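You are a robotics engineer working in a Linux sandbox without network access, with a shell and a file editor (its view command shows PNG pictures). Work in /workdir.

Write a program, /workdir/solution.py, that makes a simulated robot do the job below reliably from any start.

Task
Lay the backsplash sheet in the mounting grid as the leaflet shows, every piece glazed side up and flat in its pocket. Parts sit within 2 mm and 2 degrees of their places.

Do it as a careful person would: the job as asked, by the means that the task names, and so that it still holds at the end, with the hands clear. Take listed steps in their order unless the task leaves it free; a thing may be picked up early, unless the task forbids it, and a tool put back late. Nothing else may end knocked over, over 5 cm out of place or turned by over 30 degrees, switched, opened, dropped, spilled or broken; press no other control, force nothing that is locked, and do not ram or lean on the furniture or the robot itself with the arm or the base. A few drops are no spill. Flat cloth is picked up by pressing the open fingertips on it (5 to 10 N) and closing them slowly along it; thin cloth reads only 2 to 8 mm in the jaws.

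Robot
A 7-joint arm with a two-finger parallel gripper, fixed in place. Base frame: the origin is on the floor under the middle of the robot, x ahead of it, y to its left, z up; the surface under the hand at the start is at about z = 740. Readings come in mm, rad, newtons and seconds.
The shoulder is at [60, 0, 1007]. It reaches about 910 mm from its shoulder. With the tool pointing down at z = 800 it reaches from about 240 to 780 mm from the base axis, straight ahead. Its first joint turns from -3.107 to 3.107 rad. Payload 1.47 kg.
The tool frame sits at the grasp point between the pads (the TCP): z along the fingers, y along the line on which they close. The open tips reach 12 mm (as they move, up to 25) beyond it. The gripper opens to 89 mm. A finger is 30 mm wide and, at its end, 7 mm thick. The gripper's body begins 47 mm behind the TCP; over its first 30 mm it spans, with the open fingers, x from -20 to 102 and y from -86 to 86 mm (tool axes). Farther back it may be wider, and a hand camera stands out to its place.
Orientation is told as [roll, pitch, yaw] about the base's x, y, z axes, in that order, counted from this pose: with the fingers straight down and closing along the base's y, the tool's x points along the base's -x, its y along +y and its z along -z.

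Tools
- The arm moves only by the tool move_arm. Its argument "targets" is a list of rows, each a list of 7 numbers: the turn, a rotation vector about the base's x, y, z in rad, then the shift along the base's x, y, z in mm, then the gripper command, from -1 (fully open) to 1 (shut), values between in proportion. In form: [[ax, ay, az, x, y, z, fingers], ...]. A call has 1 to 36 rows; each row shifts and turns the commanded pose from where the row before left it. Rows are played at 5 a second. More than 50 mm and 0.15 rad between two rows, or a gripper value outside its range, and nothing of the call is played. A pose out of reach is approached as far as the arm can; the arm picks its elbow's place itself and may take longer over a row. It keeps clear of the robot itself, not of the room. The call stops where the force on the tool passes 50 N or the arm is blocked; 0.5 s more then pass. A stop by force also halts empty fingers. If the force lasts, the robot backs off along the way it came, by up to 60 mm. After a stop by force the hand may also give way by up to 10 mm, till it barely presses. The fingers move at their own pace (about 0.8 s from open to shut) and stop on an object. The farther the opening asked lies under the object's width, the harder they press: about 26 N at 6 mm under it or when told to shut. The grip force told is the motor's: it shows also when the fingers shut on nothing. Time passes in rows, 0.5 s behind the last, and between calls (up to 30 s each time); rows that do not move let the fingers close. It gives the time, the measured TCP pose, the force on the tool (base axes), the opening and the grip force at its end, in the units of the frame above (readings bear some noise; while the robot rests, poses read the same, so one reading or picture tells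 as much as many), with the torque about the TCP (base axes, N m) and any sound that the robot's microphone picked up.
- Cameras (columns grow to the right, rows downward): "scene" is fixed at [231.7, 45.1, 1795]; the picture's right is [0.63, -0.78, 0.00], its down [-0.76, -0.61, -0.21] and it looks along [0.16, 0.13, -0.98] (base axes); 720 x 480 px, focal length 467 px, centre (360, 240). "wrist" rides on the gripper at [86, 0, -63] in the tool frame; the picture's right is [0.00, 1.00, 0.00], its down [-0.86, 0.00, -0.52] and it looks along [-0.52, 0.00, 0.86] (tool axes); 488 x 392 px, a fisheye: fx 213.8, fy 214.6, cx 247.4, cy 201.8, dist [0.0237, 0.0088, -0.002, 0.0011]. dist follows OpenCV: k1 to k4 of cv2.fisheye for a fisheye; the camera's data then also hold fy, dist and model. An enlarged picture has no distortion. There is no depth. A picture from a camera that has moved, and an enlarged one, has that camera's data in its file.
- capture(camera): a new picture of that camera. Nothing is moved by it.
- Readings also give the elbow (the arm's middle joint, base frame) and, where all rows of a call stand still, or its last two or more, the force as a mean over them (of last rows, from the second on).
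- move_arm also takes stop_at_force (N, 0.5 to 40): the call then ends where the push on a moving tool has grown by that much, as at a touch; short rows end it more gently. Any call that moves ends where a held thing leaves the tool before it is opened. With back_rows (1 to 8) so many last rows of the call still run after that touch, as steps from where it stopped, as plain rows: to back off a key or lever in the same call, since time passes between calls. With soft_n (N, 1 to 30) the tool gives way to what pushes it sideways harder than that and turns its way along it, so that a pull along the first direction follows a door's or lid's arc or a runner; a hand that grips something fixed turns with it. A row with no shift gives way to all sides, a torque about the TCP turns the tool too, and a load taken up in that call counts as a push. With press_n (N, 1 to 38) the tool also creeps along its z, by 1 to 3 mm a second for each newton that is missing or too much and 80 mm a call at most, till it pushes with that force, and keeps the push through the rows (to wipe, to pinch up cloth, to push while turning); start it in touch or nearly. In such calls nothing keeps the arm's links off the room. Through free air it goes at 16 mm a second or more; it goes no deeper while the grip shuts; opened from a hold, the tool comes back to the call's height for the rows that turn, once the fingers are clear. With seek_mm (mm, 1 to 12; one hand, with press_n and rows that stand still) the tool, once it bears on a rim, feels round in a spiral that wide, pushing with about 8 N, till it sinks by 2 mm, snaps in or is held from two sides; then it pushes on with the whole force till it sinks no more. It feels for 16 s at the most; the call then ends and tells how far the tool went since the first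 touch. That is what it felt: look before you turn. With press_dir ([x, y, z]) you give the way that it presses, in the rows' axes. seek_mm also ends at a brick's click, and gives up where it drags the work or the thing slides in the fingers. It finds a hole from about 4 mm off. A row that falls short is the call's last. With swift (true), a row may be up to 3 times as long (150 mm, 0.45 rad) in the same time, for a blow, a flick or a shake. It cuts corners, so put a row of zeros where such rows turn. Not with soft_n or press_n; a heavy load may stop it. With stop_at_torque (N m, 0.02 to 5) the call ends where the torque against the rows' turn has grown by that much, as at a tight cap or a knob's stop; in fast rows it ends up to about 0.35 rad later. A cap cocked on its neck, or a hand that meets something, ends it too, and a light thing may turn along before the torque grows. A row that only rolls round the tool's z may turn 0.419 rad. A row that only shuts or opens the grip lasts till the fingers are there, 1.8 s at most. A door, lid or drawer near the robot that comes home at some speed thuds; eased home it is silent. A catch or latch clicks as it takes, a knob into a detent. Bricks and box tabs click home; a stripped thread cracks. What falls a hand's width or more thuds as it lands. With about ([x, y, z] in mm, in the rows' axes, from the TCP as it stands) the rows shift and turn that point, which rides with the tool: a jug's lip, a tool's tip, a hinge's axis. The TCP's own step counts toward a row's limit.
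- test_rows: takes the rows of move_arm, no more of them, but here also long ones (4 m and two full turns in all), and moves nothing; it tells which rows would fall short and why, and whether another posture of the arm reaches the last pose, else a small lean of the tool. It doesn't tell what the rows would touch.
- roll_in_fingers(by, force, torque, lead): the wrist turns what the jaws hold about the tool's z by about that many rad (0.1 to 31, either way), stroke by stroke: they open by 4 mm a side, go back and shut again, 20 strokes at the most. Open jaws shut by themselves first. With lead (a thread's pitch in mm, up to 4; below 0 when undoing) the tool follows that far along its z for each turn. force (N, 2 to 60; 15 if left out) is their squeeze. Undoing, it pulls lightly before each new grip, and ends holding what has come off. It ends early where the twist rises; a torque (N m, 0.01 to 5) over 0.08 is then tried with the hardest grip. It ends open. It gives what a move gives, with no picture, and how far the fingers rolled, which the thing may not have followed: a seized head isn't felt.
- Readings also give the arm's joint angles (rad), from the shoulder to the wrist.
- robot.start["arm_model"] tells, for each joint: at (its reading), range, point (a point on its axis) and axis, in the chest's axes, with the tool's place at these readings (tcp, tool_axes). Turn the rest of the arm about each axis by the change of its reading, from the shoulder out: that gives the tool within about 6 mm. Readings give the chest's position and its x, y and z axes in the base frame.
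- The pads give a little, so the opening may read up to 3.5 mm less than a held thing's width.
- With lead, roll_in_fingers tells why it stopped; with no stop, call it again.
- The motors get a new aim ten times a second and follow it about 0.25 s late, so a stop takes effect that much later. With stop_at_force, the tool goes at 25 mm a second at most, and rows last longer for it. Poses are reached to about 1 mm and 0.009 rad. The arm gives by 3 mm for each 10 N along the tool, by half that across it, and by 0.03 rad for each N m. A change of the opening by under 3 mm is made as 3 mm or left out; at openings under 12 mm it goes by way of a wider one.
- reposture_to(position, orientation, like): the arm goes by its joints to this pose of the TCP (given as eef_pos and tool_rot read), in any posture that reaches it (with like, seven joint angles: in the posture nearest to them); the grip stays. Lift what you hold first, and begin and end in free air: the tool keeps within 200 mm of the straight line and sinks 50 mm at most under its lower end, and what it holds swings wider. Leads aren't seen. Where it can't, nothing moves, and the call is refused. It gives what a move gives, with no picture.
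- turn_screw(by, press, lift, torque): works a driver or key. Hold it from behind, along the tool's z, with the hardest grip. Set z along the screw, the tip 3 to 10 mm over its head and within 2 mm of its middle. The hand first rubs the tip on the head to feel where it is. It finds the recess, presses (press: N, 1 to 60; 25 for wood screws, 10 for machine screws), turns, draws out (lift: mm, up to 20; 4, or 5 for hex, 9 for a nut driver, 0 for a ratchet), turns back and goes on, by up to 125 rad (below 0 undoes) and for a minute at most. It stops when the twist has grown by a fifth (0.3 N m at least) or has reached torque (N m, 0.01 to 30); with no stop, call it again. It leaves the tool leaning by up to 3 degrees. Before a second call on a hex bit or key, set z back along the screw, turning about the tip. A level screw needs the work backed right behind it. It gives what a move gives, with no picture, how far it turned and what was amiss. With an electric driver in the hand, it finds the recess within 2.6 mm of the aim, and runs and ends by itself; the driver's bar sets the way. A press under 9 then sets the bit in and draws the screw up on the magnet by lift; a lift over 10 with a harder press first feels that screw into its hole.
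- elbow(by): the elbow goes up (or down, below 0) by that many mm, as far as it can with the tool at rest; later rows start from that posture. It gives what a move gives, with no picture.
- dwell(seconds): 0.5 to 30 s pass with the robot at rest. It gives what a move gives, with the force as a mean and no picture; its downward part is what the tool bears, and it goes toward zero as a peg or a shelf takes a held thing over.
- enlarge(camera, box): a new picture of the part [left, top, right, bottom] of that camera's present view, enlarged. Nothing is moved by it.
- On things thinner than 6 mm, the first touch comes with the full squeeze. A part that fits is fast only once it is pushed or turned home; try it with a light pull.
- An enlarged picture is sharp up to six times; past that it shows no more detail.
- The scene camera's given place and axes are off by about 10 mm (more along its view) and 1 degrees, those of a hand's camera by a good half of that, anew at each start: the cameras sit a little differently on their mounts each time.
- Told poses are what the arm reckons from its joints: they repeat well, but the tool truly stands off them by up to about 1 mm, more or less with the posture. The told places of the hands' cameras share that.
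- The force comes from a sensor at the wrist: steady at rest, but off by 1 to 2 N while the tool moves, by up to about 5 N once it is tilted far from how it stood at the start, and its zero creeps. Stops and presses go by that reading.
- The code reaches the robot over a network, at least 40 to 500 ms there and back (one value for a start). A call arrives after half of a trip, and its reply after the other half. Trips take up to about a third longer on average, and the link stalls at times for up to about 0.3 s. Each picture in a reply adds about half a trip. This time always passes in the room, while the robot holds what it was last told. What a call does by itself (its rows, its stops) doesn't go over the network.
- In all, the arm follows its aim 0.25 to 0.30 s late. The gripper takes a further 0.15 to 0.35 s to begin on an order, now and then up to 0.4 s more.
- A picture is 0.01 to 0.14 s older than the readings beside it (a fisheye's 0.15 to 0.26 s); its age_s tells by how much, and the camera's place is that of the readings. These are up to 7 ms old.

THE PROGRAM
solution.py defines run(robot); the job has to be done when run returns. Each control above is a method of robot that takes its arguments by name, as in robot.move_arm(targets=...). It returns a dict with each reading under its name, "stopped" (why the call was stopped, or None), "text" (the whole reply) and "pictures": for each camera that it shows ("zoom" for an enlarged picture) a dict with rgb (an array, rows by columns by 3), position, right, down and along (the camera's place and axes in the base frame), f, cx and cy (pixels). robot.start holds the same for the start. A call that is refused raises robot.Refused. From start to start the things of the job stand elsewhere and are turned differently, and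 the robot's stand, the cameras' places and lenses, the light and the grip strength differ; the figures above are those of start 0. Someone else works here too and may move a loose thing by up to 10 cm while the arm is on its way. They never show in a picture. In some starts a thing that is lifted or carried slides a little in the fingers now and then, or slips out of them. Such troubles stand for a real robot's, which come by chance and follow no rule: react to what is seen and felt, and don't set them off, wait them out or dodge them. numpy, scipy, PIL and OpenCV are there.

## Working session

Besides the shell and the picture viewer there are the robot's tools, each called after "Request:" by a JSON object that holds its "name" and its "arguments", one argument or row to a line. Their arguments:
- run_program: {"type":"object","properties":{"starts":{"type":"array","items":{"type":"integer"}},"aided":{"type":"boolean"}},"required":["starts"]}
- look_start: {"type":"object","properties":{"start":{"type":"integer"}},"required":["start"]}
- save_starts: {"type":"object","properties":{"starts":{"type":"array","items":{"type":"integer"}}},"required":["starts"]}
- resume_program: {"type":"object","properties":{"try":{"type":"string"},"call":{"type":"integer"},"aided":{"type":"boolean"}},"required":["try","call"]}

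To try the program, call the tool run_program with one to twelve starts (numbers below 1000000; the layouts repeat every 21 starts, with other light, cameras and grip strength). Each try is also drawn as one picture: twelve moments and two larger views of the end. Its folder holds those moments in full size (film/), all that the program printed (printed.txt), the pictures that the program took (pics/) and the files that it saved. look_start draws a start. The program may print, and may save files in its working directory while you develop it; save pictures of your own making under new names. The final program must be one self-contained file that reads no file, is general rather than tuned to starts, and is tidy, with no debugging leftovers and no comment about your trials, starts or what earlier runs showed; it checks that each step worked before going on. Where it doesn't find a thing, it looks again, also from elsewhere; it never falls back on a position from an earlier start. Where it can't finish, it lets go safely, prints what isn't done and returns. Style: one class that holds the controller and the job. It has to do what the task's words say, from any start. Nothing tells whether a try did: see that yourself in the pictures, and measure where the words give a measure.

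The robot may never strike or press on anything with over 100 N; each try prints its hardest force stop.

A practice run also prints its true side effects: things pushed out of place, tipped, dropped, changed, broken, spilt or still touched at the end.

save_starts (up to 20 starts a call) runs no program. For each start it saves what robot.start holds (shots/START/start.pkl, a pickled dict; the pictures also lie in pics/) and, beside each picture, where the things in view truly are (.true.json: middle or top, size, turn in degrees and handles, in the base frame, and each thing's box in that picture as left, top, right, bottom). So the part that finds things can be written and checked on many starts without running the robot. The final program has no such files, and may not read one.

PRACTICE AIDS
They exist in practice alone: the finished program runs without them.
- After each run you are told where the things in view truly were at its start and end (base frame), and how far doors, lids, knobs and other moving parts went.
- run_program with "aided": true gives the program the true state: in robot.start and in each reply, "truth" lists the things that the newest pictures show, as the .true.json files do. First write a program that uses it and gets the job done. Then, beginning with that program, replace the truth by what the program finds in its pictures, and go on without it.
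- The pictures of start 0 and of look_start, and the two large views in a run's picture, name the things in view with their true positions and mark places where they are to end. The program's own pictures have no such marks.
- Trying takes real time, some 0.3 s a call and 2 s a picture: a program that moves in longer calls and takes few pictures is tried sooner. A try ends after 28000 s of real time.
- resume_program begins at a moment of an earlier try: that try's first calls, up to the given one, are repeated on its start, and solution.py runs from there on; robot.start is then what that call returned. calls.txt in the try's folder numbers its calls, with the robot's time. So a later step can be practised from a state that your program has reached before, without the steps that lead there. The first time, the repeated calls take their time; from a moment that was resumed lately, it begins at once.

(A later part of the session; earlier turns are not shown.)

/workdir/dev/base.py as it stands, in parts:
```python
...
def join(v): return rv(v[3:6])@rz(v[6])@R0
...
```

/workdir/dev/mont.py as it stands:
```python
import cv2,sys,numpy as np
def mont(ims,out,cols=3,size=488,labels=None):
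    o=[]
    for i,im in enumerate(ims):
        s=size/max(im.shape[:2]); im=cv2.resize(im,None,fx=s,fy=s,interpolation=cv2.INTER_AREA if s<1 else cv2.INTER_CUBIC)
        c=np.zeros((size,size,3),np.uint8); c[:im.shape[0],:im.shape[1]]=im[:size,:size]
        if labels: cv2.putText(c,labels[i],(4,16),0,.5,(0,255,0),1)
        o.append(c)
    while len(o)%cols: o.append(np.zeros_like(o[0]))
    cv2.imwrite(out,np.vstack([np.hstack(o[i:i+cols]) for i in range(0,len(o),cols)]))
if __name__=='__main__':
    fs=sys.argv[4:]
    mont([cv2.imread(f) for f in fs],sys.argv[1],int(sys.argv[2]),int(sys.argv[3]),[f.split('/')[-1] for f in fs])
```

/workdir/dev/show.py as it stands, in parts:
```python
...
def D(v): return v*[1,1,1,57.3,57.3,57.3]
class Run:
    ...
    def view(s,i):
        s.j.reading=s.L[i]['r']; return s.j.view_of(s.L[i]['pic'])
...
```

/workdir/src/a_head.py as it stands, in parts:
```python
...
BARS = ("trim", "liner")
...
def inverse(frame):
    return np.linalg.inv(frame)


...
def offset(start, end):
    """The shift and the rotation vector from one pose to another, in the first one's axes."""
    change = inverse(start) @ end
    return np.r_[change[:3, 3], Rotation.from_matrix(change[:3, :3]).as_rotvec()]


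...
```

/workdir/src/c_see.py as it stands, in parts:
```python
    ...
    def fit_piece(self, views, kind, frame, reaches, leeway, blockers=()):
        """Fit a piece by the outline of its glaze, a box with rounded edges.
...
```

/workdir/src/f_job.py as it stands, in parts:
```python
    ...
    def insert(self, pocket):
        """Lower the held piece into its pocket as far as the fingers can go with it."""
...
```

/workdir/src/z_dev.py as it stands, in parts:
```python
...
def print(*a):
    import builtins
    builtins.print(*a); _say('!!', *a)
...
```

```bash
cd /workdir; cat src/f_job.py; cat src/z_dev.py; cat build.sh
```

```text
    # ------------------------------------------------------------------ getting to know the bench

    def grid_outline(self, margin=20):
        return put(self.grid, corners((GRID_SIZE[0] + 2 * margin, GRID_SIZE[1] + 2 * margin, 0)))

    def overlook(self, point, facing, height):
        """Move the camera high over a point, tipped up so that it looks nearly straight down."""
        hand = self.posed(np.zeros(3), facing, 0.2 * heading(facing - np.pi / 2))
        eye = np.r_[point[:2], self.table + height]
        hand = moved(hand, eye - put(hand, self.camera[:3, 3]))
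        return self.lifted(hand, 0)

    def search_grid(self):
        """Look round from high up until the grid is seen from right above it."""
        ahead = bearing(self.hand[:3, 3])
        for swing in (0, 0.6, -0.6, 1.2, -1.2):
            point = SHOULDER + 540 * heading(ahead + swing)
            for _ in range(3):
                self.reposture(self.overlook(point, bearing(point), 440))
                view = self.capture()
                self.measure_cast(view)
                self.grid = self.spot_grid(view)
                if self.grid is None:
                    break
                if np.linalg.norm(self.grid[:2, 3] - point[:2]) < 120:
                    return
                point = self.grid[:3, 3]
        raise RuntimeError("the mounting grid isn't to be seen")

    def calibrate(self, views):
        """Fit the grid, and how the camera sits on the hand, to pictures from different poses."""
        self.grid, agreement = self.fit_grid(views, self.grid, (24, 12, 5, 3, 2),
                                             mount_leeway=[5, 5, 8, 0.012, 0.012, 0.012])
        if agreement < 0.8:
            raise RuntimeError("the pictures of the grid don't agree")

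    def learn_bench(self):
        """Find the grid, calibrate the camera on it, survey the bench and feel its height."""
        self.mount, views = np.eye(4), []
        self.search_grid()
        facing = yaw_of(self.grid) + np.pi / 2
        for x, angle in ((0, 0), (70, 1.5), (-70, -1.5)):
            self.go(self.overlook(put(self.grid, (x, -10, 0)), facing + angle, 360), rest=2)
            views.append(self.close_up(self.grid_outline(30)))
            self.calibrate(views)
        self.survey()

        self.jaws = 0.0
        for angle in (1.5, -1.5):
            spot = put(self.grid, (0, -40, self.tip(0) + 35))
            self.travel(self.posed(spot, facing + angle), rest=2)
            views.append(self.capture())
            if not self.track_grid(views[-1]):
                raise RuntimeError("the grid has been moved")
        self.go(moved(self.aim, -Z * 27), stop_at_force=4)
        if not self.touch(16):
            raise RuntimeError("the grid's floor wasn't felt")
        error = Z * (self.hand[2, 3] - self.tip(0) - self.grid[2, 3])
        self.go(moved(self.aim, Z * 70), rest=2)
        views.append(self.capture())
        if not self.track_grid(views[-1]):
            raise RuntimeError("the grid has been moved")
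        self.table += error[2]
        self.grid = moved(self.grid, error)
        self.boards = [(moved(frame, error), size) for frame, size in self.boards]
        self.calibrate(views)

    def prepare(self):
        for _ in range(4):
            try:
                return self.learn_bench()
            except RuntimeError as trouble:
                print(f"Looking again: {trouble}")
                self.follow(self.lifted(self.aim, self.table + 280))
        raise RuntimeError("the grid couldn't be made out")

    def track_grid(self, *views, reaches=(5, 2.5, 1.5)):
        """Refine the grid's pose in pictures; returns whether the grid is still there."""
        blockers = self.boxes()[len(self.boards) + 1:]
        frame, agreement = self.fit_grid(views, self.grid, reaches,
                                         (3, 3, 1e-3, 1e-5, 1e-5, 0.02), blockers=blockers)
        self.debug = (offset(self.grid, frame), agreement)
        if agreement > 0.55:
            self.grid = frame
        return agreement > 0.55

    def refind_grid(self):
        """Look for the grid where it may have been moved to, from higher and higher up."""
        last = self.grid
        for height in (190, 260, 370):
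            self.travel(self.viewpoint(put(last, corners((100, 100, 0))), height), rest=2)
            view = self.capture()
            self.grid = self.spot_grid(view)
            if self.grid is not None and self.track_grid(view, reaches=(12, 5, 2.5, 1.5)):
                return
            self.grid = last
        raise RuntimeError("the grid isn't where it was")

    def survey(self, shift=np.zeros(3)):
        """Look over the bench from three places and note the leaflet, boards and loose pieces."""
        facing, views = yaw_of(self.grid) + np.pi / 2, []
        xs = (300, 0, -300) if put(inverse(self.grid), self.hand[:3, 3])[0] > 0 else (-300, 0, 300)
        for x in xs:
            point = put(self.grid, shift + (x, 10, 0))
            self.travel(self.overlook(point, facing, 375), rest=2)
            span = level(*self.eye_now()[:2], self.table, facing)
            views.append(self.close_up(put(span, lattice((-290, 270), (-190, 190), [0]))))
        if not self.track_grid(views[1], reaches=(8, 4, 2.5)):
            self.refind_grid()
        self.leaflet = self.find_leaflet(views) or self.leaflet
        self.boards = self.find_boards(views)
        self.loose = self.find_pieces(views)
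        fixed = self.boards + [self.grid_box()] + self.laid_boxes()
        for piece in self.loose:
            piece.frame = self.resting(piece.kind, piece.frame, fixed)

    def eye_now(self):
        return put(self.hand, self.camera[:3, 3])

    # ------------------------------------------------------------------ one piece

    def outline(self, kind, frame, margin):
        return put(frame, corners(np.add(SIZES[kind], (2 * margin, 2 * margin, 0))))

    def look_at(self, kind, frame, facing=None, aside=0.0):
        """A close picture of a piece from above."""
        height = 140 + 0.15 * SIZES[kind][0]
        self.travel(self.viewpoint(self.outline(kind, frame, 6), height, facing, aside), rest=2)
        return self.close_up(self.outline(kind, frame, 16))

    def locate(self, piece, views, reaches):
        """Fit a loose piece: flat on what is under it if that suits the pictures, else freely."""
        length, width, height = SIZES[piece.kind]
        frame, agreement = self.fit_piece(views, piece.kind, piece.frame, reaches,
                                          (10, 10, 6, 0.25 if width > 20 else 0.06, 0.25, 0.3))
        self.debug = [frame, agreement]
        under = self.ground(put(frame, self.footprint(piece.kind, 10)), self.boxes(piece), -2.0)
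        levels = set(np.round(under, 1))
        if np.any(np.isclose(under, self.grid[2, 3] + RIB_HEIGHT)):
            levels.add(self.grid[2, 3])
        free, needed = frame, agreement - 0.15
        for z in levels:
            if tilt_of(free) < 0.17 and abs(z + height / 2 - free[2, 3]) < 3 + length / 50:
                flat = level(*free[:2, 3], z + height / 2, yaw_of(free))
                flat, support = self.fit_piece(views, piece.kind, flat, (4, 2, 1.2),
                                               (3, 3, 0.15, 1e-4, 1e-4, 0.05))
                self.debug += [z, support]
                if support > needed:
                    frame, agreement, needed = flat, support, support
        if agreement < 0.62:
            raise RuntimeError(f"the {piece.kind} piece isn't where it was seen")
        piece.frame = frame

    def examine(self, piece, pocket):
        """Look closely at a loose piece, also from both sides if one look may mislead."""
        grip = self.plan_grip(piece, piece.frame, [0], pocket)
        facing = None if grip is None else self.unposed(piece.frame @ grip)[3]
        self.jaws = SIZES[piece.kind][1] + JAW_PLAY
        views = [self.look_at(piece.kind, piece.frame, facing)]
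        self.locate(piece, views, (12, 6, 3, 1.5))
        on_grid = self.ground(piece.frame[None, :3, 3], [self.grid_box()], 30)[0] > self.table
        if tilt_of(piece.frame) > 0.01 or on_grid or piece.kind in BARS:
            facing = self.unposed(self.hand)[3]
            views += [self.look_at(piece.kind, piece.frame, facing, aside) for aside in (45, -45)]
            self.locate(piece, views, (8, 4, 2.5, 1.5))
        return views

    def feel(self, kind, frame, spot, shift=np.zeros(3), give=0.0):
        """Touch a spot of a piece, which may give way by so much, with the shut fingers.

        Returns how much higher the spot was than thought, or None if nothing was felt.
        """
        hand = self.plan_press(kind, frame, spot, shift)
        self.jaws = 0.0
        if np.linalg.norm(self.aim[:2, 3] - hand[:2, 3]) > 30:
            self.travel(moved(hand, Z * 20))
        else:
            self.go(moved(hand, Z * 20))
        if self.follow(moved(hand, Z * 7), stop_at_force=4, rest=0) and not self.touch(13 + give):
            return None
        tips = lattice((-14, 14), (-6, 6), [self.tip(0)])
        return put(self.hand, tips)[:, 2].mean() - put(hand, tips)[:, 2].mean()

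    def drag(self, *shifts):
        """Press lightly on what the fingers touch, carry it through some shifts and rise."""
        pressing = dict(press_n=4, press_dir=[0, 0, -1])
        self.follow(self.aim, rest=2, **pressing)
        self.follow(*[moved(self.aim, shift) for shift in shifts], stride=4.0, **pressing)
        self.go(moved(self.aim, Z * 20), stride=10.0)

    def bring_near(self, piece, goal):
        """Slide a piece to a better place, by its leading part or, if it leans, its raised part."""
        length, width, height = SIZES[piece.kind]
        shift = (goal[:3, 3] - piece.frame[:3, 3]) * (1, 1, 0)
        inset = np.maximum(np.array([length, width]) / 2 - 9, 0)
        way = unit(unit(shift) - 8 * piece.frame[:3, 2] * (1, 1, 0)) @ piece.frame[:3, :2]
        way *= min(inset / np.maximum(np.abs(way), 1e-3)) if width > 20 else 0
        if tilt_of(piece.frame) < 0.05:
            way *= 0.4
        under = put(piece.frame, [np.r_[way, -height / 2]])
        give = max(self.headroom(under, self.boxes(piece), 0), 0)
        if self.feel(piece.kind, piece.frame, np.r_[way, height / 2], shift, give) is None:
            raise RuntimeError(f"the {piece.kind} piece wasn't felt")
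        self.drag(shift)
        piece.frame = goal

    def approach(self, piece, grip):
        """Bring the open jaws over a piece."""
        self.jaws = SIZES[piece.kind][1] + JAW_PLAY
        above = piece.frame @ grip @ pose(-Z * 25)
        if np.linalg.norm(offset(self.aim, above) * (1, 1, 1, 100, 100, 100)) > 10:
            self.travel(above, rest=2)

    def pick(self, piece, grip):
        """Take a piece and lift it off."""
        kind, width = piece.kind, SIZES[piece.kind][1]
        self.approach(piece, grip)
        if not self.settle(piece.frame @ grip, (1.5, 1.0, 0.45, 0.012, 0.012, 0.02)):
            raise RuntimeError(f"something is in the way of taking the {kind} piece")
        self.set_jaws(max(width - 8, 0))
        if abs(self.reading["opening"] - width + 1) > 3:
            raise RuntimeError(f"the jaws missed the {kind} piece")
        self.loose = [other for other in self.loose if other is not piece]
        self.held = piece
        piece.in_hand = self.squared(inverse(self.hand) @ piece.frame)
        self.go(moved(self.aim, Z * 6), stride=6.0)

    def squared(self, in_hand):
        """A piece's pose in the hand once the pads have centred it and laid its sides flat."""
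        across = in_hand[:3, :2] @ np.round(in_hand[1, :2])
        result = pose(axes=turn(np.cross(across, Y)) @ in_hand[:3, :3])
        return moved(result, (in_hand[0, 3], np.median(self.centres), in_hand[2, 3]))

    def check_hold(self):
        """Measure how the held piece sits in the fingers, where it may have slid."""
        piece = self.held
        if self.reading["opening"] < SIZES[piece.kind][1] - 4:
            raise RuntimeError(f"the {piece.kind} piece has slipped out")
        frame = self.hand @ piece.in_hand
        view = self.close_up(self.outline(piece.kind, frame, 14))
        order = [0, 1, 2, 3, 4, 5] if abs(piece.in_hand[1, 1]) > 0.7 else [1, 0, 2, 4, 3, 5]
        steady, support = self.fit_piece([view], piece.kind, frame, (3, 2, 1.2),
                                         np.array([1.5, 0.5, 0.2, 0.002, 0.003, 0.006])[order])
        slid, agreement = self.fit_piece([view], piece.kind, frame, (10, 5, 2, 1.2),
                                         np.array([6, 0.5, 2, 0.002, 0.1, 0.006])[order])
        self.debug = (offset(frame, steady), support, offset(frame, slid), agreement)
        if max(support, agreement) > 0.55:
            piece.in_hand = inverse(self.hand) @ (slid if agreement > support + 0.1 else steady)
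            self.centres.append(piece.in_hand[1, 3])

    def let_go(self):
        """Open just enough and rise off the piece, which is loose again until it is checked."""
        piece, self.held = self.held, None
        self.set_jaws(SIZES[piece.kind][1] + JAW_PLAY)
        self.go(moved(self.aim, Z * 20), stride=10.0, rest=0)
        return piece

    def hover(self, place):
        """The tool pose that holds the piece just over a place, or None if there is none."""
        way = self.placing(self.held.kind, self.held.in_hand, place)
        if way is None:
            return None
        hand = way[1] @ inverse(self.held.in_hand)
        return self.lifted(hand, self.ground(put(hand, self.load()), self.boxes(), 12).max() + 6)

    def rim_viewpoint(self, hand):
        """A tool pose near another, from which the camera sees the grid's rim on its own side."""
        way = heading(self.unposed(hand)[3])
        rim = (self.grid_outline(0) @ way).max()
        missing = max(rim - 25 - put(hand, self.camera[:3, 3]) @ way, 0)
        for rise in (0, 30, 60):
            spot = moved(hand, way * max(missing - 0.4 * rise, 0))
            height = self.ground(put(spot, self.load()), self.boxes(), 30).max() + 8
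            spot = self.lifted(spot, height + rise)
            if self.within_reach(spot, 1.0) and self.clears_leaflet(spot, self.jaws, self.load()):
                return spot
        return self.lifted(hand, self.table + 110)

    def line_up(self, pocket):
        """Bring the held piece over its pocket by sight; returns the tool's pose for laying it."""
        for _ in range(4):
            above = self.hover(self.grid @ pocket.place)
            if above is None:
                return None
            self.travel(self.rim_viewpoint(above), rest=2)
            views = [self.capture()]
            if self.track_grid(*views):
                self.travel(above, rest=2)
                self.check_hold()
                views.append(self.capture())
            if len(views) == 1 or not self.track_grid(*views):
                self.refind_grid()
                continue
            way = self.placing(self.held.kind, self.held.in_hand, self.grid @ pocket.place)
            if way is None:
                return None
            goal = way[1] @ inverse(self.held.in_hand)
            if np.linalg.norm(offset(self.hand, goal)[:2]) < 15:
                return goal
        raise RuntimeError("the pocket couldn't be lined up")

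    def insert(self, pocket):
        """Lower the held piece into its pocket as far as the fingers can go with it."""
        length, width, _ = SIZES[self.held.kind]
        fingers = np.vstack([self.finger_points(width + play) for play in (0, JAW_PLAY)])
        tolerances = (0.4, 0.4, 0.7, 0.02, 0.01, 0.6 / length)
        for _ in range(3):
            goal = self.line_up(pocket)
            if goal is None:
                return False
            bottom = put(goal, self.load())[:, 2].min() - self.grid[2, 3]
            lowest = max(-bottom - 0.5, 0.5 - self.headroom(put(goal, fingers), self.boxes(), 0.5))
            ready = max(RIB_HEIGHT + 1.5 - bottom, lowest)
            if not self.settle(moved(goal, Z * ready), tolerances):
                self.settle(moved(goal, Z * (ready + 4)), tolerances)
            met = self.touch(self.hand[2, 3] - goal[2, 3] - lowest, 4.0)
            miss = self.hand[:3, 3] - goal[:3, 3]
            self.debug = (offset(goal, self.hand), met, lowest, 'try', _)
            if bottom + miss[2] < RIB_HEIGHT - 1.5 or not met and np.hypot(*miss[:2]) < 1.1:
                break
        return True

    def set_down(self):
        """Put the held piece on the nearest free spot of a board."""
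        piece, boxes = self.held, self.boxes()
        now = self.hand @ piece.in_hand
        steps = np.arange(-100, 101, 20)
        spots = [spot for frame, _ in self.boards for spot in put(frame, lattice(steps, steps, [0]))]
        for spot in sorted(spots, key=lambda spot: np.linalg.norm(spot - now[:3, 3])):
            for angle in np.radians([0, 30, -30, 60, -60, 90]):
                place = self.lies_well(piece, level(*spot, yaw_of(now) + angle), boxes)
                above = None if place is None else self.hover(place)
                if above is not None:
                    self.travel(above)
                    self.touch(40, 3.0)
                    piece.frame = place
                    self.loose.append(self.let_go())
                    return
        raise RuntimeError(f"no free spot for the {piece.kind} piece")

    def shows(self, view, kind, frame):
        """Whether a piece's face has the colour of its glaze in a picture."""
        points = self.face_points(kind, frame)
        rgb = self.sample(view, points)[self.visible(view, points)]
        self.debug = len(rgb) and self.glaze_measure(view, kind, frame)(rgb).mean()
        return len(rgb) > 0 and self.glaze_measure(view, kind, frame)(rgb).mean() > 0.35

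    def confirm(self, pocket):
        """Feel and see that a piece lies flat in its pocket; work it in with a fingertip if not."""
        kind, place = pocket.kind, self.grid @ pocket.place
        middle = Z * SIZES[kind][2] / 2
        for nudges in range(3):
            proud = self.feel(kind, place, middle)
            self.go(moved(self.aim, Z * 15), stride=15.0, rest=0)
            if proud is None or proud < -2.5:
                break
            facing = self.unposed(self.hand)[3]
            if proud < SEATED:
                return any(self.shows(self.look_at(kind, place, facing, aside), kind, place)
                           for aside in (0, 60, -60))
            frame, agreement = self.fit_piece(
                [self.look_at(kind, place, facing)], kind, moved(place, Z * proud), (5, 2.5, 1.5),
                (4, 4, 3, 0.1, 0.05, 0.05), self.laid_boxes())
            if agreement < 0.55 or nudges == 2:
                break
            self.work_in(kind, frame, place)
        return False

    def work_in(self, kind, frame, place):
        """Drag a piece that lies on the ribs over its pocket, and round there till it drops in."""
        home = (place[:3, 3] - frame[:3, 3]) * (1, 1, 0)
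        ahead = np.arctan2(home[1], home[0])
        if self.feel(kind, frame, Z * SIZES[kind][2] / 2) is not None:
            self.drag(*[home + 4 * heading(ahead + angle) for angle in np.arange(5) * np.pi / 2],
                      home)

    # ------------------------------------------------------------------ the job

    def attempt(self, pocket):
        """One go at filling a pocket, or at making a piece for it easier to take."""
        kind = pocket.kind
        pieces = [piece for piece in self.loose if piece.kind == kind]
        if not pieces:
            raise RuntimeError(f"no loose {kind} piece is in sight")
        piece = max(pieces, key=lambda piece: piece.frame[2, 3] / 20 + piece.score
                    - np.linalg.norm(piece.frame[:3, 3] - SHOULDER) / 300)
        views = self.examine(piece, pocket)
        pitches = [0] + [sign * 0.07 * count for count in range(1, 7) for sign in (1, -1)]
        usable = pitches if kind in BARS else pitches[:3]
        grip = self.plan_grip(piece, piece.frame, usable, pocket)
        home = self.pocket_at(kind, piece.frame, 10)
        if home and home.kind == kind and not home.filled:
            if grip is None or abs(offset(self.grid @ home.place, piece.frame)[2]) < SEATED:
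                self.loose = [other for other in self.loose if other is not piece]
                return self.sign_off(home)
        if grip is not None:
            self.approach(piece, grip)
            views.append(self.close_up(self.outline(kind, piece.frame, 10)))
            self.locate(piece, views, (4, 2.5, 1.5))
            if not self.can_take(kind, piece.frame @ grip, self.boxes(piece)):
                grip = self.plan_grip(piece, piece.frame, usable, pocket)
        if grip is None:
            return self.rearrange(piece, pitches)
        self.pick(piece, grip)
        if not self.insert(pocket):
            return self.set_down()
        self.let_go()
        return self.sign_off(pocket)

    def sign_off(self, pocket):
        pocket.filled = self.confirm(pocket)
        if not pocket.filled:
            raise RuntimeError(f"the {pocket.kind} piece didn't go into its pocket")

    def rearrange(self, piece, pitches):
        """Slide or carry a piece to where it can be taken squarely."""
        goal = self.plan_slide(piece)
        if goal is not None:
            return self.bring_near(piece, goal)
        grip = self.plan_grip(piece, piece.frame, pitches)
        if grip is None:
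            raise RuntimeError(f"the {piece.kind} piece can't be taken as it lies")
        self.pick(piece, grip)
        return self.set_down()

    def free_hand(self):
        """After a mishap: put down what is still held, and rise."""
        if self.held and self.reading["opening"] > SIZES[self.held.kind][1] - 4:
            try:
                self.set_down()
            except RuntimeError:
                self.touch(60, 3.0)
                self.let_go()
        self.held = None
        self.jaws = min(max(self.jaws, self.reading["opening"] + JAW_PLAY), FULL_OPENING)
        self.follow(self.aim, self.lifted(self.aim, self.table + 70))

    def fill(self, pocket):
        for number in range(10):
            try:
                if abs(self.reading["joint angles"][2]) > 0.6:
                    self.go(self.lifted(self.aim, self.table + 120))
                    self.reposture(self.aim)
                self.attempt(pocket)
            except (RuntimeError, self.robot.Refused) as trouble:
                print(f"Looking again: {trouble}")
                self.free_hand()
                self.survey(45 * heading(2.4 * number))
            if pocket.filled:
                return
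        raise RuntimeError(f"a {pocket.kind} piece couldn't be laid")

    def inspect(self):
        """Look over the whole sheet; returns whether every piece is still in its pocket."""
        facing, doubtful = yaw_of(self.grid) + np.pi / 2, self.pockets
        for x in (0, 110, -110):
            self.travel(self.overlook(put(self.grid, (x, -10, 0)), facing, 320), rest=2)
            view = self.close_up(self.grid_outline(30))
            if not self.track_grid(view):
                self.refind_grid()
            doubtful = [p for p in doubtful if not self.shows(view, p.kind, self.grid @ p.place)]
            if not doubtful:
                return True
        for pocket in doubtful:
            pocket.filled = False
        return False

    def run(self):
        try:
            self.prepare()
            for _ in range(3):
                for pocket in self.pockets:
                    if not pocket.filled:
                        self.fill(pocket)
                if self.inspect():
                    break
                self.survey()
        except (RuntimeError, self.robot.Refused) as trouble:
            print(f"Stopped: {trouble}")
        self.free_hand()
        missing = [pocket.kind for pocket in self.pockets if not pocket.filled]
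        print(f"Not laid: {', '.join(missing)}" if missing else "The sheet is laid.")


def run(robot):
    SheetLayer(robot).run()


import pickle as _pk, traceback as _tb
np.set_printoptions(precision=2, suppress=True, linewidth=200)
_LOG = []
def _f(v):
    if isinstance(v, np.ndarray) and v.shape == (6,): return str(v * [1, 1, 1, 57.3, 57.3, 57.3])
    if isinstance(v, np.ndarray) and v.shape == (4, 4): return '%s yaw%.1f tilt%.1f' % (v[:3, 3], np.degrees(yaw_of(v)), np.degrees(tilt_of(v)))
    if isinstance(v, (tuple, list)): return ' '.join(_f(x) for x in v)
    if isinstance(v, (float, np.floating)): return '%.2f' % v
    return str(v)
_OUT = []
def _say(*a): _OUT.append(' '.join(_f(x) for x in a))
def print(*a):
    import builtins
    builtins.print(*a); _say('!!', *a)
class Dev(SheetLayer):
    debug = None
    def view_of(self, picture):
        v = super().view_of(picture); v.n = len(_LOG)
        _LOG.append(dict(pic=picture, r={k: x for k, x in self.reading.items() if k not in ('pictures', 'text', 'arm_model')}, fits=[]))
        return v
    def fit_piece(self, views, kind, frame, reaches, leeway, blockers=()):
        r = super().fit_piece(views, kind, frame, reaches, leeway, blockers)
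        _LOG[views[-1].n]['fits'].append(dict(kind=kind, views=[v.n for v in views], frame=frame, reaches=reaches, leeway=leeway, blockers=blockers, out=r, mount=self.mount, cast=self.cast))
        return r
    def fit_grid(self, views, frame, reaches, *a, **k):
        m = self.mount
        r = super().fit_grid(views, frame, reaches, *a, **k)
        _LOG[views[-1].n]['fits'].append(dict(kind='grid', views=[v.n for v in views], frame=frame, reaches=reaches, a=a, k=k, out=r, mount=self.mount, mount0=m, cast=self.cast))
        if 'mount_leeway' in k: _say('   cal', r, offset(np.eye(4), self.mount))
        return r
    def follow(self, *a, **k):
        ok = super().follow(*a, **k)
        if not ok and 'changed by as much' not in str(self.reading['stopped']): _say('   stop:', (self.reading['stopped'] or 'REACH')[:70], self.hand[:3, 3], np.array(self.reading['force']))
        return ok
    def settle(self, goal, *a):
        self.trail = []; r = super().settle(goal, *a); _say('   settle', r, [m[:3] for m in self.trail[:-1]], offset(goal, self.hand)); return r
def _wrap(name, show):
    base = getattr(SheetLayer, name)
    def f(self, *a, **k):
        self.debug = None
        try: r = base(self, *a, **k)
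        except RuntimeError as e:
            _say('  ', name, 'RAISED', e, self.debug if name == 'locate' else self.hand[:3, 3], '#%d' % (len(_LOG) - 1)); raise
        _say('  ', name, show(self, a, r), '#%d' % (len(_LOG) - 1))
        return r
    setattr(Dev, name, f)
_wrap('spot_grid', lambda s, a, r: (r, s.debug))
_wrap('learn_bench', lambda s, a, r: s.table)
_wrap('track_grid', lambda s, a, r: s.debug)
_wrap('find_pieces', lambda s, a, r: ('trim*', [(k, [c[0] for c in v[:4]]) for k, v in s.debug.items()]))
_wrap('locate', lambda s, a, r: (a[0].kind, a[0].frame, '| free', s.debug))
_wrap('check_hold', lambda s, a, r: (s.debug, 'in hand', s.held.in_hand[:3, 3]))
_wrap('insert', lambda s, a, r: s.debug)
_wrap('confirm', lambda s, a, r: (r, s.debug))
_wrap('feel', lambda s, a, r: r)
_wrap('drag', lambda s, a, r: a[-1])
_wrap('inspect', lambda s, a, r: r)
_wrap('pick', lambda s, a, r: (a[1][:3, 3], 'pitch', float(np.degrees(tilt_of(a[1]))), 'open', s.reading['opening'], s.reading['grasp_force'], s.held.in_hand[:3, 3]))
_wrap('set_down', lambda s, a, r: '')

_wrap('fill', lambda s, a, r: ('=====', a[0].kind, 't', s.reading['time_s'], np.array(s.reading['joint angles'])[[0, 2, 4, 6]]))
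def run(robot):
    j = Dev(robot)
    try: j.run()
    except Exception: print(_tb.format_exc())
    _pk.dump(dict(log=_LOG, grid=j.grid, table=j.table, leaflet=j.leaflet, boards=j.boards), open('log.pkl', 'wb'))
    open('dev.txt', 'w').write('\n'.join(_OUT) + '\n')
#!/bin/bash
# build.sh [dev]  -> solution.py
cd /workdir/src
cat a_head.py b_arm.py c_see.py d_find.py e_plan.py f_job.py > ../solution.py
[ "$1" = dev ] && cat z_dev.py >> ../solution.py
python3 -m py_compile ../solution.py && wc -l ../solution.py
```

```bash
cd /workdir; cat dev/show.py; cat dev/ed.py; cat dev/log.sh; ls runs | tail -40; ls dev shots
```

```text
import sys,pickle,glob,numpy as np,cv2
sys.path.insert(0,'/workdir/dev')
from mont import mont
def load():
    src=''.join(open(f'/workdir/src/{p}.py').read() for p in 'a_head b_arm c_see d_find e_plan f_job'.split())
    g={}; exec(compile(src,'sol','exec'),g); return g
g=load(); globals().update({k:v for k,v in g.items() if not k.startswith('__')})
np.set_printoptions(precision=2,suppress=True,linewidth=200)
def D(v): return v*[1,1,1,57.3,57.3,57.3]
class Run:
    def __init__(s,n):
        s.dir=sorted(glob.glob(f'/workdir/runs/{int(n):03d}_*' if str(n).isdigit() else f'/workdir/runs/{n}'))[0]
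        d=pickle.load(open(s.dir+'/log.pkl','rb')); s.d=d; s.L=d['log']
        j=s.j=SheetLayer.__new__(SheetLayer); j.table=d['table']; j.grid=d['grid']; j.leaflet=d['leaflet']; j.boards=d['boards']; j.loose=[]; j.held=None; j.pockets=[]
        f=[f for e in s.L for f in e['fits']][-1]; j.mount=f['mount']; j.cast=f['cast']
    def view(s,i):
        s.j.reading=s.L[i]['r']; return s.j.view_of(s.L[i]['pic'])
    def redo(s,f,**over):
        f=dict(f,**over); j=s.j; j.mount=f.get('mount0',f['mount']); j.cast=f['cast']; V=[s.view(i) for i in f['views']]
        if f['kind']=='grid': r=j.fit_grid(V,f['frame'],f['reaches'],*f['a'],**f['k'])
        else: r=j.fit_piece(V,f['kind'],f['frame'],f['reaches'],f['leeway'],f['blockers'])
        return V,r
    def draw(s,i,k=-1,size=640):
        e=s.L[i]; im=e['pic']['rgb'][...,::-1]; sc=size/im.shape[1]; im=cv2.resize(im,None,fx=sc,fy=sc,interpolation=cv2.INTER_CUBIC)
        if not e['fits']: return im
        f=e['fits'][k]; V,(T,q)=s.redo(f); j=s.j; v=V[-1]
        for vv,rows in j.marks:
            if vv is not v or not len(rows): continue
            C=v.told@j.mount; P=put(T,rows[:,:3]); n=rows[:,3:6]@C[:3,:3].T
            miss=np.sum(n*(P-C[:3,3]),1)+rows[:,6]
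            for p,m,er in zip(j.project(v,P+n*(rows[:,6]-miss)[:,None]),miss,rows[:,7]):
                cv2.circle(im,tuple(np.int32(((p+.5)*sc-.5)*16)),20,(0,255,0) if abs(m)<3.5*er else (0,0,255),-1,cv2.LINE_AA,4)
        sz=SIZES.get(f['kind'],(232,276,0)); c=np.array([[-1,-1,1],[1,-1,1],[1,1,1],[-1,1,1],[-1,-1,1]])*np.array(sz)/2
        P=np.concatenate([np.linspace(c[a],c[a+1],12) for a in range(4)])
        cv2.polylines(im,[np.int32(np.clip((j.project(v,put(T,P))+.5)*sc-.5,-1e4,1e4)*16)],False,(255,0,255),1,cv2.LINE_AA,4)
        return im
if __name__=='__main__':
    R=Run(sys.argv[1]); ids=sys.argv[4:]; size=int(sys.argv[3])
    ims=[R.L[int(i[:-1])]['pic']['rgb'][...,::-1].copy() if i.endswith('r') else R.draw(int(i),size=size) for i in ids]
    mont(ims,'/workdir/tmp/m.png',int(sys.argv[2]),size,ids)
def sub(path, old, new, count=1):
    path='/workdir/src/'+path
    s=open(path).read()
    assert s.count(old)>=1, (path, old)
    open(path,'w').write(s.replace(old,new,count))
def between(path, a, b, new):
    path='/workdir/src/'+path
    s=open(path).read(); i=s.index(a); j=s.index(b,i+1) if b else len(s)
    open(path,'w').write(s[:i]+new+s[j:])
#!/bin/bash
# log.sh RUNDIR-prefix : only the unusual lines of a dev log
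for d in $(ls -d /workdir/runs/$1* /workdir/runs/$1 2>/dev/null | sort -u | { [ -d /workdir/runs/$1 ] && grep "$1\$" || cat; }); do echo "== $(basename $d)"; python3 - $d/dev.txt <<'PY'
import sys,re
for l in open(sys.argv[1]):
    l=l.rstrip(); w=l.split()
    if not w: continue
    k=w[0]; show=k in('!!','stop:','drag','set_down','roll_over') or 'RAISED' in l or not l.startswith(' ')
    if k=='locate': show|=' tilt0.0 |' not in l
    if k=='pick': show|='pitch 0.00' not in l
    if k=='insert': show|='try 0' not in l
    if k=='feel': show|=w[1]=='None' or abs(float(w[1]))>0.6
    if k=='confirm': show|=w[1]!='True' or float(w[2])<0.6
    if show: print(l[:190])
PY
done
002_start1
003_start9
004_start7
005_start7
006_start1
007_start1
008_start1
009_start7
010_start12
010_start16
010_start17
010_start19
010_start3
010_start4
010_start5
010_start8
010_start9
011_start0
012_start0
013_start0
013_start18
014_start1
014_start3
014_start7
014_start9
015_start1
015_start12
015_start16
015_start19
015_start2
015_start4
016_start1
016_start16
016_start19
016_start2
dev:
base.py
cam.py
ed.py
log.sh
mont.py
off.py
show.py
surveys.py
t2.py
t3.py
t4.py
t5.py
t6.py
t_cal.py
t_find.py
t_fit.py
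t_tone.py

shots:
0
1
10
11
12
13
14
15
16
17
18
19
2
3
4
5
6
7
8
9
```

View /workdir/start0/pics/000_scene.png

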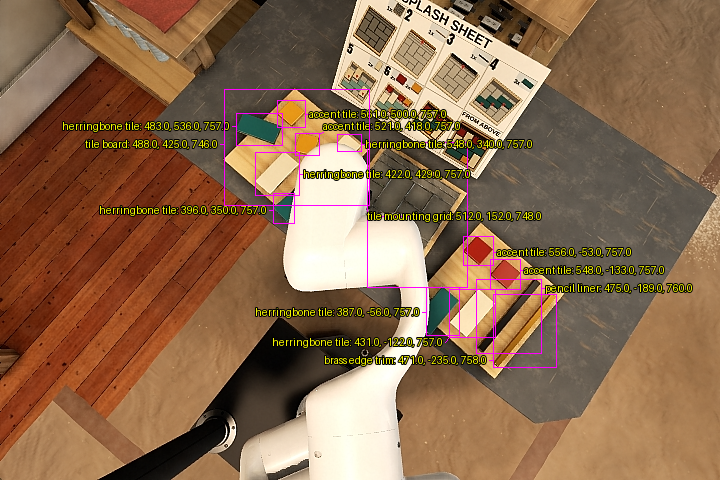

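```bash
cd /workdir; grep -n "check_hold\|insert\|feel\|confirm\|pick\|drag" runs/016_start16/dev.txt | cut -c1-200 | sed -n 1,100p; python3 dev/show.py 016_start16 3 520 57r 81r 94r 101r 114r 117r
```

```text
17:   pick [ 0.    0.   20.92] pitch 0.00 open 12.00 20.30 [-0.41  0.   21.26] #15
19:   check_hold [ 1.39  0.24  0.08 -0.    0.12  0.14] 0.98 [ 1.71  0.24 -1.01 -0.    0.88  0.17] 1.00 in hand [ 0.98 -0.24 21.18] #17
22:   insert [ 0.45  0.68 -4.78  0.11 -0.05  0.41] False 4.64 try 0 #18
23:   feel 0.50 #18
24:   confirm True 1.00 #19
30:   pick [ 0.    0.   21.99] pitch 0.00 open 16.10 21.00 [-0.13 -0.12 22.29] #23
32:   check_hold [ 1.01  0.32  0.12 -0.    0.16 -0.08] 0.92 [ 1.55  0.53 -1.59 -0.    1.48 -0.13] 0.94 in hand [ 0.88 -0.44 22.17] #25
35:   insert [ 0.34 -0.07 -7.29  0.11 -0.1   0.12] False 7.33 try 0 #26
36:   feel 0.34 #26
37:   confirm True 0.99 #27
42:   pick [ 0.    0.   19.92] pitch 0.00 open 48.10 27.70 [-0.79 -0.24 20.05] #29
44:   check_hold [-0.7  -0.48  0.13  0.    0.03 -0.05] 1.00 [-0.34 -0.48  0.36  0.    0.06 -0.07] 1.00 in hand [-1.49  0.25 19.92] #31
47:   insert [-0.04 -0.34 -3.64  0.   -0.21 -0.01] False 3.52 try 0 #32
48:   feel 0.20 #32
49:   confirm True 1.00 #33
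54:   pick [ 0.    0.   19.92] pitch 0.00 open 48.10 27.90 [ 0.41 -0.12 20.24] #35
56:   check_hold [ 0.93  0.57  0.16 -0.    0.01  0.21] 0.98 [ 1.65  0.53  0.73 -0.   -0.1   0.33] 0.98 in hand [ 1.35 -0.69 20.08] #37
59:   insert [-0.31  0.55 -8.78 -0.   -0.01  0.27] False 8.37 try 0 #38
60:   feel 0.30 #38
61:   confirm True 1.00 #39
67:   pick [ 0.    0.   21.92] pitch 0.00 open 48.10 28.30 [ 0.27 -0.24 22.04] #43
69:   check_hold [ 0.31  0.12  0.01  0.02 -0.03 -0.07] 1.00 [-1.87 -0.   -0.46  0.02 -1.07  0.11] 1.00 in hand [ 0.58 -0.35 22.03] #45
72:   insert [ 0.2  -0.1  -6.23 -0.1  -0.16  0.2 ] False 6.39 try 0 #46
73:   feel 0.30 #46
74:   confirm True 1.00 #47
79:   pick [ 0.    0.   19.92] pitch 0.00 open 48.10 27.20 [-0.54 -0.29 20.26] #49
81:   check_hold [-0.39  0.58  0.25 -0.01  0.1   0.18] 1.00 [ 1.15  0.61  0.77 -0.01  0.61  0.18] 1.00 in hand [-0.93 -0.87 20.01] #51
84:   insert [-0.28 -0.14 -8.05 -0.3   0.02  0.01] False 8.39 try 0 #52
85:   feel 0.20 #52
86:   confirm True 1.00 #53
91:   pick [ 0.    0.   19.92] pitch 0.00 open 48.10 27.60 [ 0.03 -0.35 19.7 ] #55
93:   check_hold [ 2.15 -1.22 -0.07 -0.   -0.    0.17] 0.50 [-0.13  0.19 -5.31  0.    0.16  0.14] 1.00 in hand [-0.08 -0.54 25.01] #57
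96:   insert [ 0.26 -0.26 -3.65 -0.11 -0.27 -0.1 ] False 3.39 try 0 #58
97:   feel 0.50 #58
98:   confirm True 1.00 #59
103:   pick [ 0.    0.   19.92] pitch 0.00 open 48.10 27.60 [-0.09 -0.4  20.62] #61
105:   check_hold [ 0.17  0.19  0.12 -0.01  0.07  0.24] 0.98 [ 4.77 -1.22  5.16  0.   -2.65 -0.34] 0.83 in hand [ 0.08 -0.58 20.5 ] #63
108:   insert [ 0.13  0.29 -7.95  0.05 -0.01  0.27] False 7.87 try 0 #64
109:   feel 0.20 #64
110:   confirm True 1.00 #65
115:   pick [ 0.    0.   19.92] pitch 0.00 open 48.10 27.50 [-0.29 -0.44 19.95] #67
117:   check_hold [-0.25 -0.    0.02  0.01  0.02  0.1 ] 1.00 [ 0.04 -0.    0.09  0.01  0.55  0.09] 1.00 in hand [-0.53 -0.44 19.93] #69
120:   insert [ 0.25 -0.09 -8.43  0.24  0.33  0.07] False 8.50 try 0 #70
121:   feel 0.30 #70
122:   confirm True 1.00 #71
127:   pick [ 0.    0.   19.92] pitch 0.00 open 48.10 27.60 [-0.21 -0.44 20.13] #73
129:   check_hold [-0.87  0.    0.05  0.01  0.03  0.08] 1.00 [-0.43 -0.    0.16  0.01  0.82  0.08] 1.00 in hand [-1.09 -0.44 20.08] #75
132:   insert [ 0.18 -0.08 -8.47  0.07  0.03  0.1 ] False 8.40 try 0 #76
133:   feel 0.20 #76
134:   confirm True 1.00 #77
139:   pick [ 0.    0.   19.92] pitch 0.00 open 48.10 27.20 [ 0.15 -0.44 20.16] #79
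141:   check_hold [ 2.51 -0.   -0.07  0.01 -0.02  0.05] 1.00 [ 2.22  0.   -0.28  0.01 -0.5   0.05] 1.00 in hand [ 2.66 -0.44 20.23] #81
144:   insert [ 0.19 -0.31 -8.63  0.12 -0.09  0.2 ] False 8.22 try 0 #82
145:   feel 4.00 #82
146:   feel -0.59 #83
147:   drag [ 2.44  1.69 -0.  ] #83
148:   feel 4.20 #83
149:   feel 0.36 #84
150:   drag [ 2.76  2.25 -0.  ] #84
151:   feel 4.00 #84
152:   confirm False None #85
160:   pick [ 0.    0.   23.92] pitch 0.00 open 48.10 27.40 [ 0.55 -0.44 24.18] #92
162:   check_hold [-1.1   0.   -0.    0.   -0.02  0.02] 0.85 [ 4.76  0.24 -3.26  0.   -9.52  0.08] 0.80 in hand [-0.56 -0.44 24.19] #94
165:   insert [-0.43  0.35 -4.77  0.    0.19 -0.2 ] False 4.30 try 0 #95
166:   feel 0.00 #95
167:   confirm True 1.00 #96
170:   feel -0.30 #97
171:   drag [-28.73 -78.93  -0.  ] #97
175:   pick [ 0.    0.   19.92] pitch 0.00 open 48.10 27.80 [ 0.24 -0.44 20.12] #99
177:   check_hold [ 0.   -3.36 -0.08 -0.02  0.   -0.03] 1.00 [ 0.   -3.08 -0.35 -0.28  0.   -0.03] 1.00 in hand [ 3.6  -0.44 20.2 ] #101
180:   insert [ 0.25 -0.26 -8.45 -0.06 -0.2  -0.16] False 8.22 try 0 #102
181:   feel 4.10 #102
182:   feel -0.81 #103
183:   drag [ 2.38  1.35 -0.  ] #103
184:   feel 4.30 #103
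185:   feel -0.07 #104
186:   drag [-1.11 -2.84 -0.  ] #104
187:   feel 3.90 #104
188:   confirm False None #105
196:   pick [-9.6   0.   23.92] pitch 0.00 open 48.10 27.20 [ 9.68 -0.44 23.68] #112
198:   check_hold [-0.51  0.03 -0.08 -0.    0.01 -0.04] 0.95 [ 2.79  0.02  0.17 -0.    7.65 -0.06] 1.00 in hand [ 9.17 -0.47 23.76] #114
203:   check_hold [ 0.86 -0.25 -0.03  0.    0.03 -0.02] 0.79 [ 0.86  0.46 -2.9  -0.    9.54  0.12] 0.93 in hand [10.04 -0.93 26.65] #117
206:   insert [ 0.87  0.04 -5.33  0.15 -0.38 -0.3 ] False 4.67 try 1 #118
207:   feel 0.30 #118
208:   confirm True 1.00 #119
```

View /workdir/tmp/m.png

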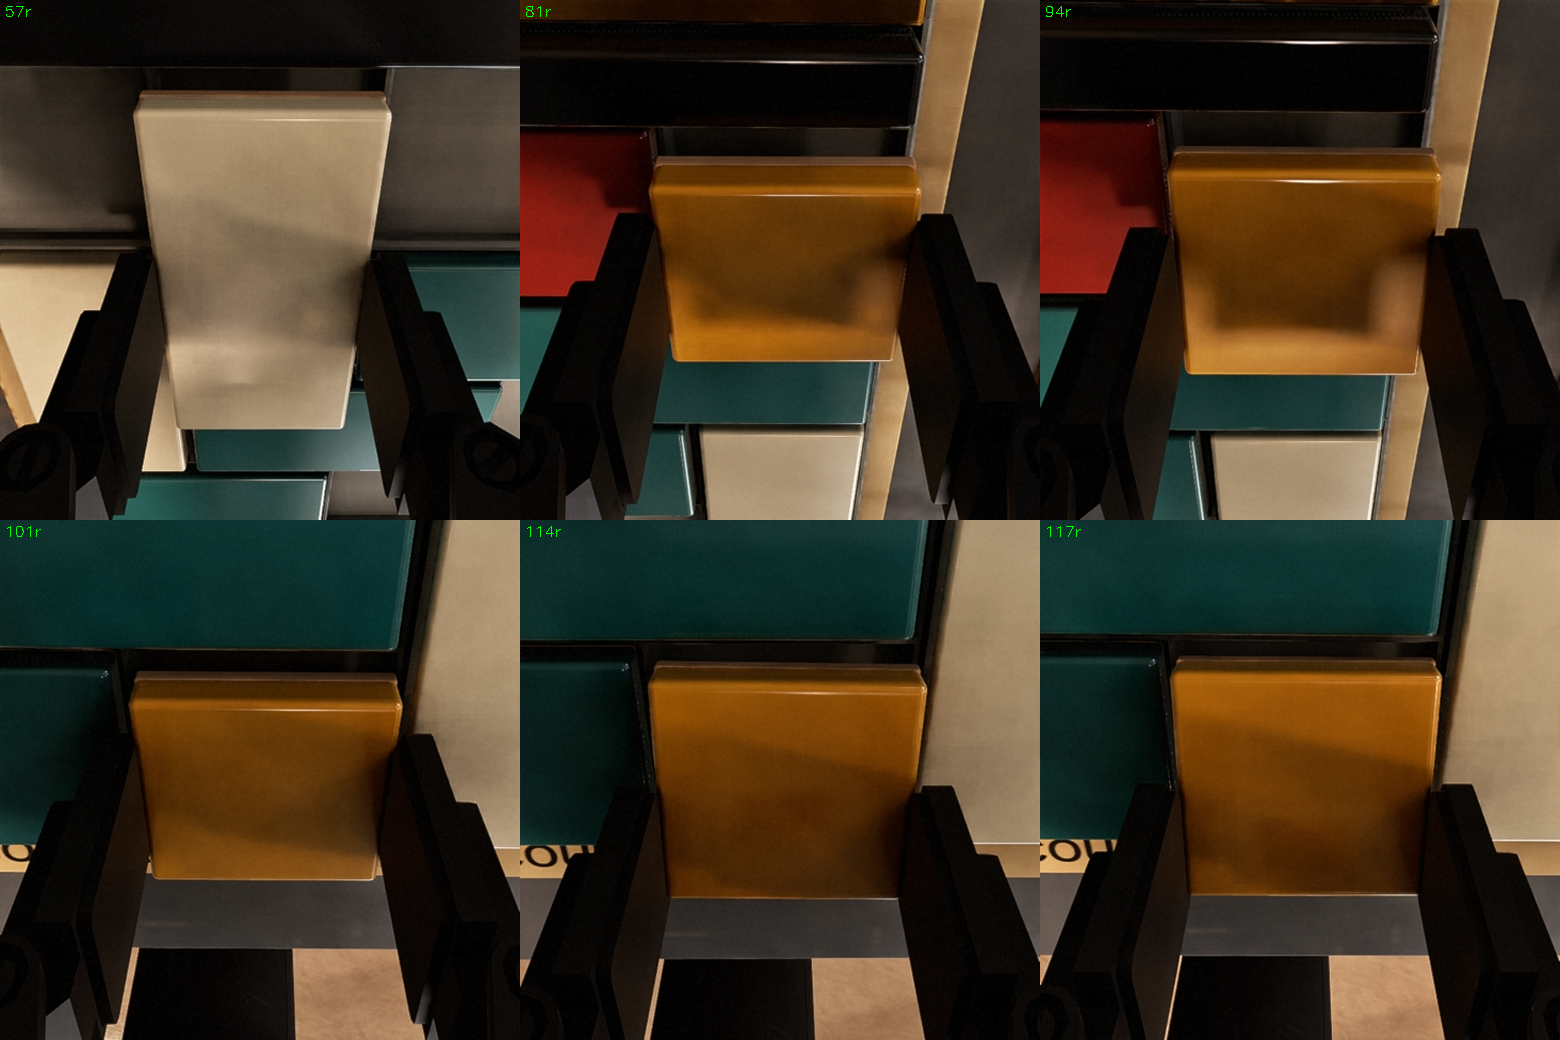

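```bash
cd /workdir; cat > dev/t_hold.py <<'EOF'
import sys; sys.path.insert(0,'/workdir/dev')
from show import *
import collections,os
res=collections.defaultdict(list)
for d in sorted(glob.glob('/workdir/runs/01[3-6]_*')):
    R=Run(os.path.basename(d)); j=R.j
    for i,e in enumerate(R.L):
        fs=[f for f in e['fits'] if f['kind']!='grid' and tuple(f['reaches'])==(3,2,1.2)]
        if not fs: continue
        f=fs[0]; j.mount=f['mount']; j.cast=f['cast']; v=R.view(i); kind=f['kind']
        if kind not in BARS: v.blockers=[]
        ih=inverse(v.hand)@f['frame']
        order=[0,1,2,3,4,5] if abs(ih[1,1])>0.7 else [1,0,2,4,3,5]
        out=[]
        for lw,re in (([1.5,0.5,0.2,0.002,0.003,0.006],(3,2,1.2)),([3,0.5,4,0.002,0.003,0.006],(6,3,2,1.2)),([3,0.5,4,0.002,0.05,0.006],(6,3,2,1.2))):
            T,q=j.fit_piece([v],kind,f['frame'],re,np.array(lw)[order])
            ch=(inverse(v.hand)@T)[:3,3]-ih[:3,3]; o=D(offset(f['frame'],T))[order]
            out.append('x%5.1f z%5.1f p%5.1f q%.2f'%(ch[0],ch[2],o[4],q))
        res[kind].append('%s #%3d '%(os.path.basename(d)[1:].replace('start','s').ljust(7),i)+' | '.join(out))
for k,v in res.items():
    if k in sys.argv[1:]:
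        print(k); print('\n'.join(v))
EOF
python3 dev/t_hold.py amber red
```

```text
Traceback (most recent call last):
  File "/workdir/dev/t_hold.py", line 6, in <module>
    R=Run(os.path.basename(d)); j=R.j
  File "/workdir/dev/show.py", line 15, in __init__
    f=[f for e in s.L for f in e['fits']][-1]; j.mount=f['mount']; j.cast=f['cast']
      ~~~~~~~~~~~~~~~~~~~~~~~~~~~~~~~~~~~^^^^
IndexError: list index out of range
```

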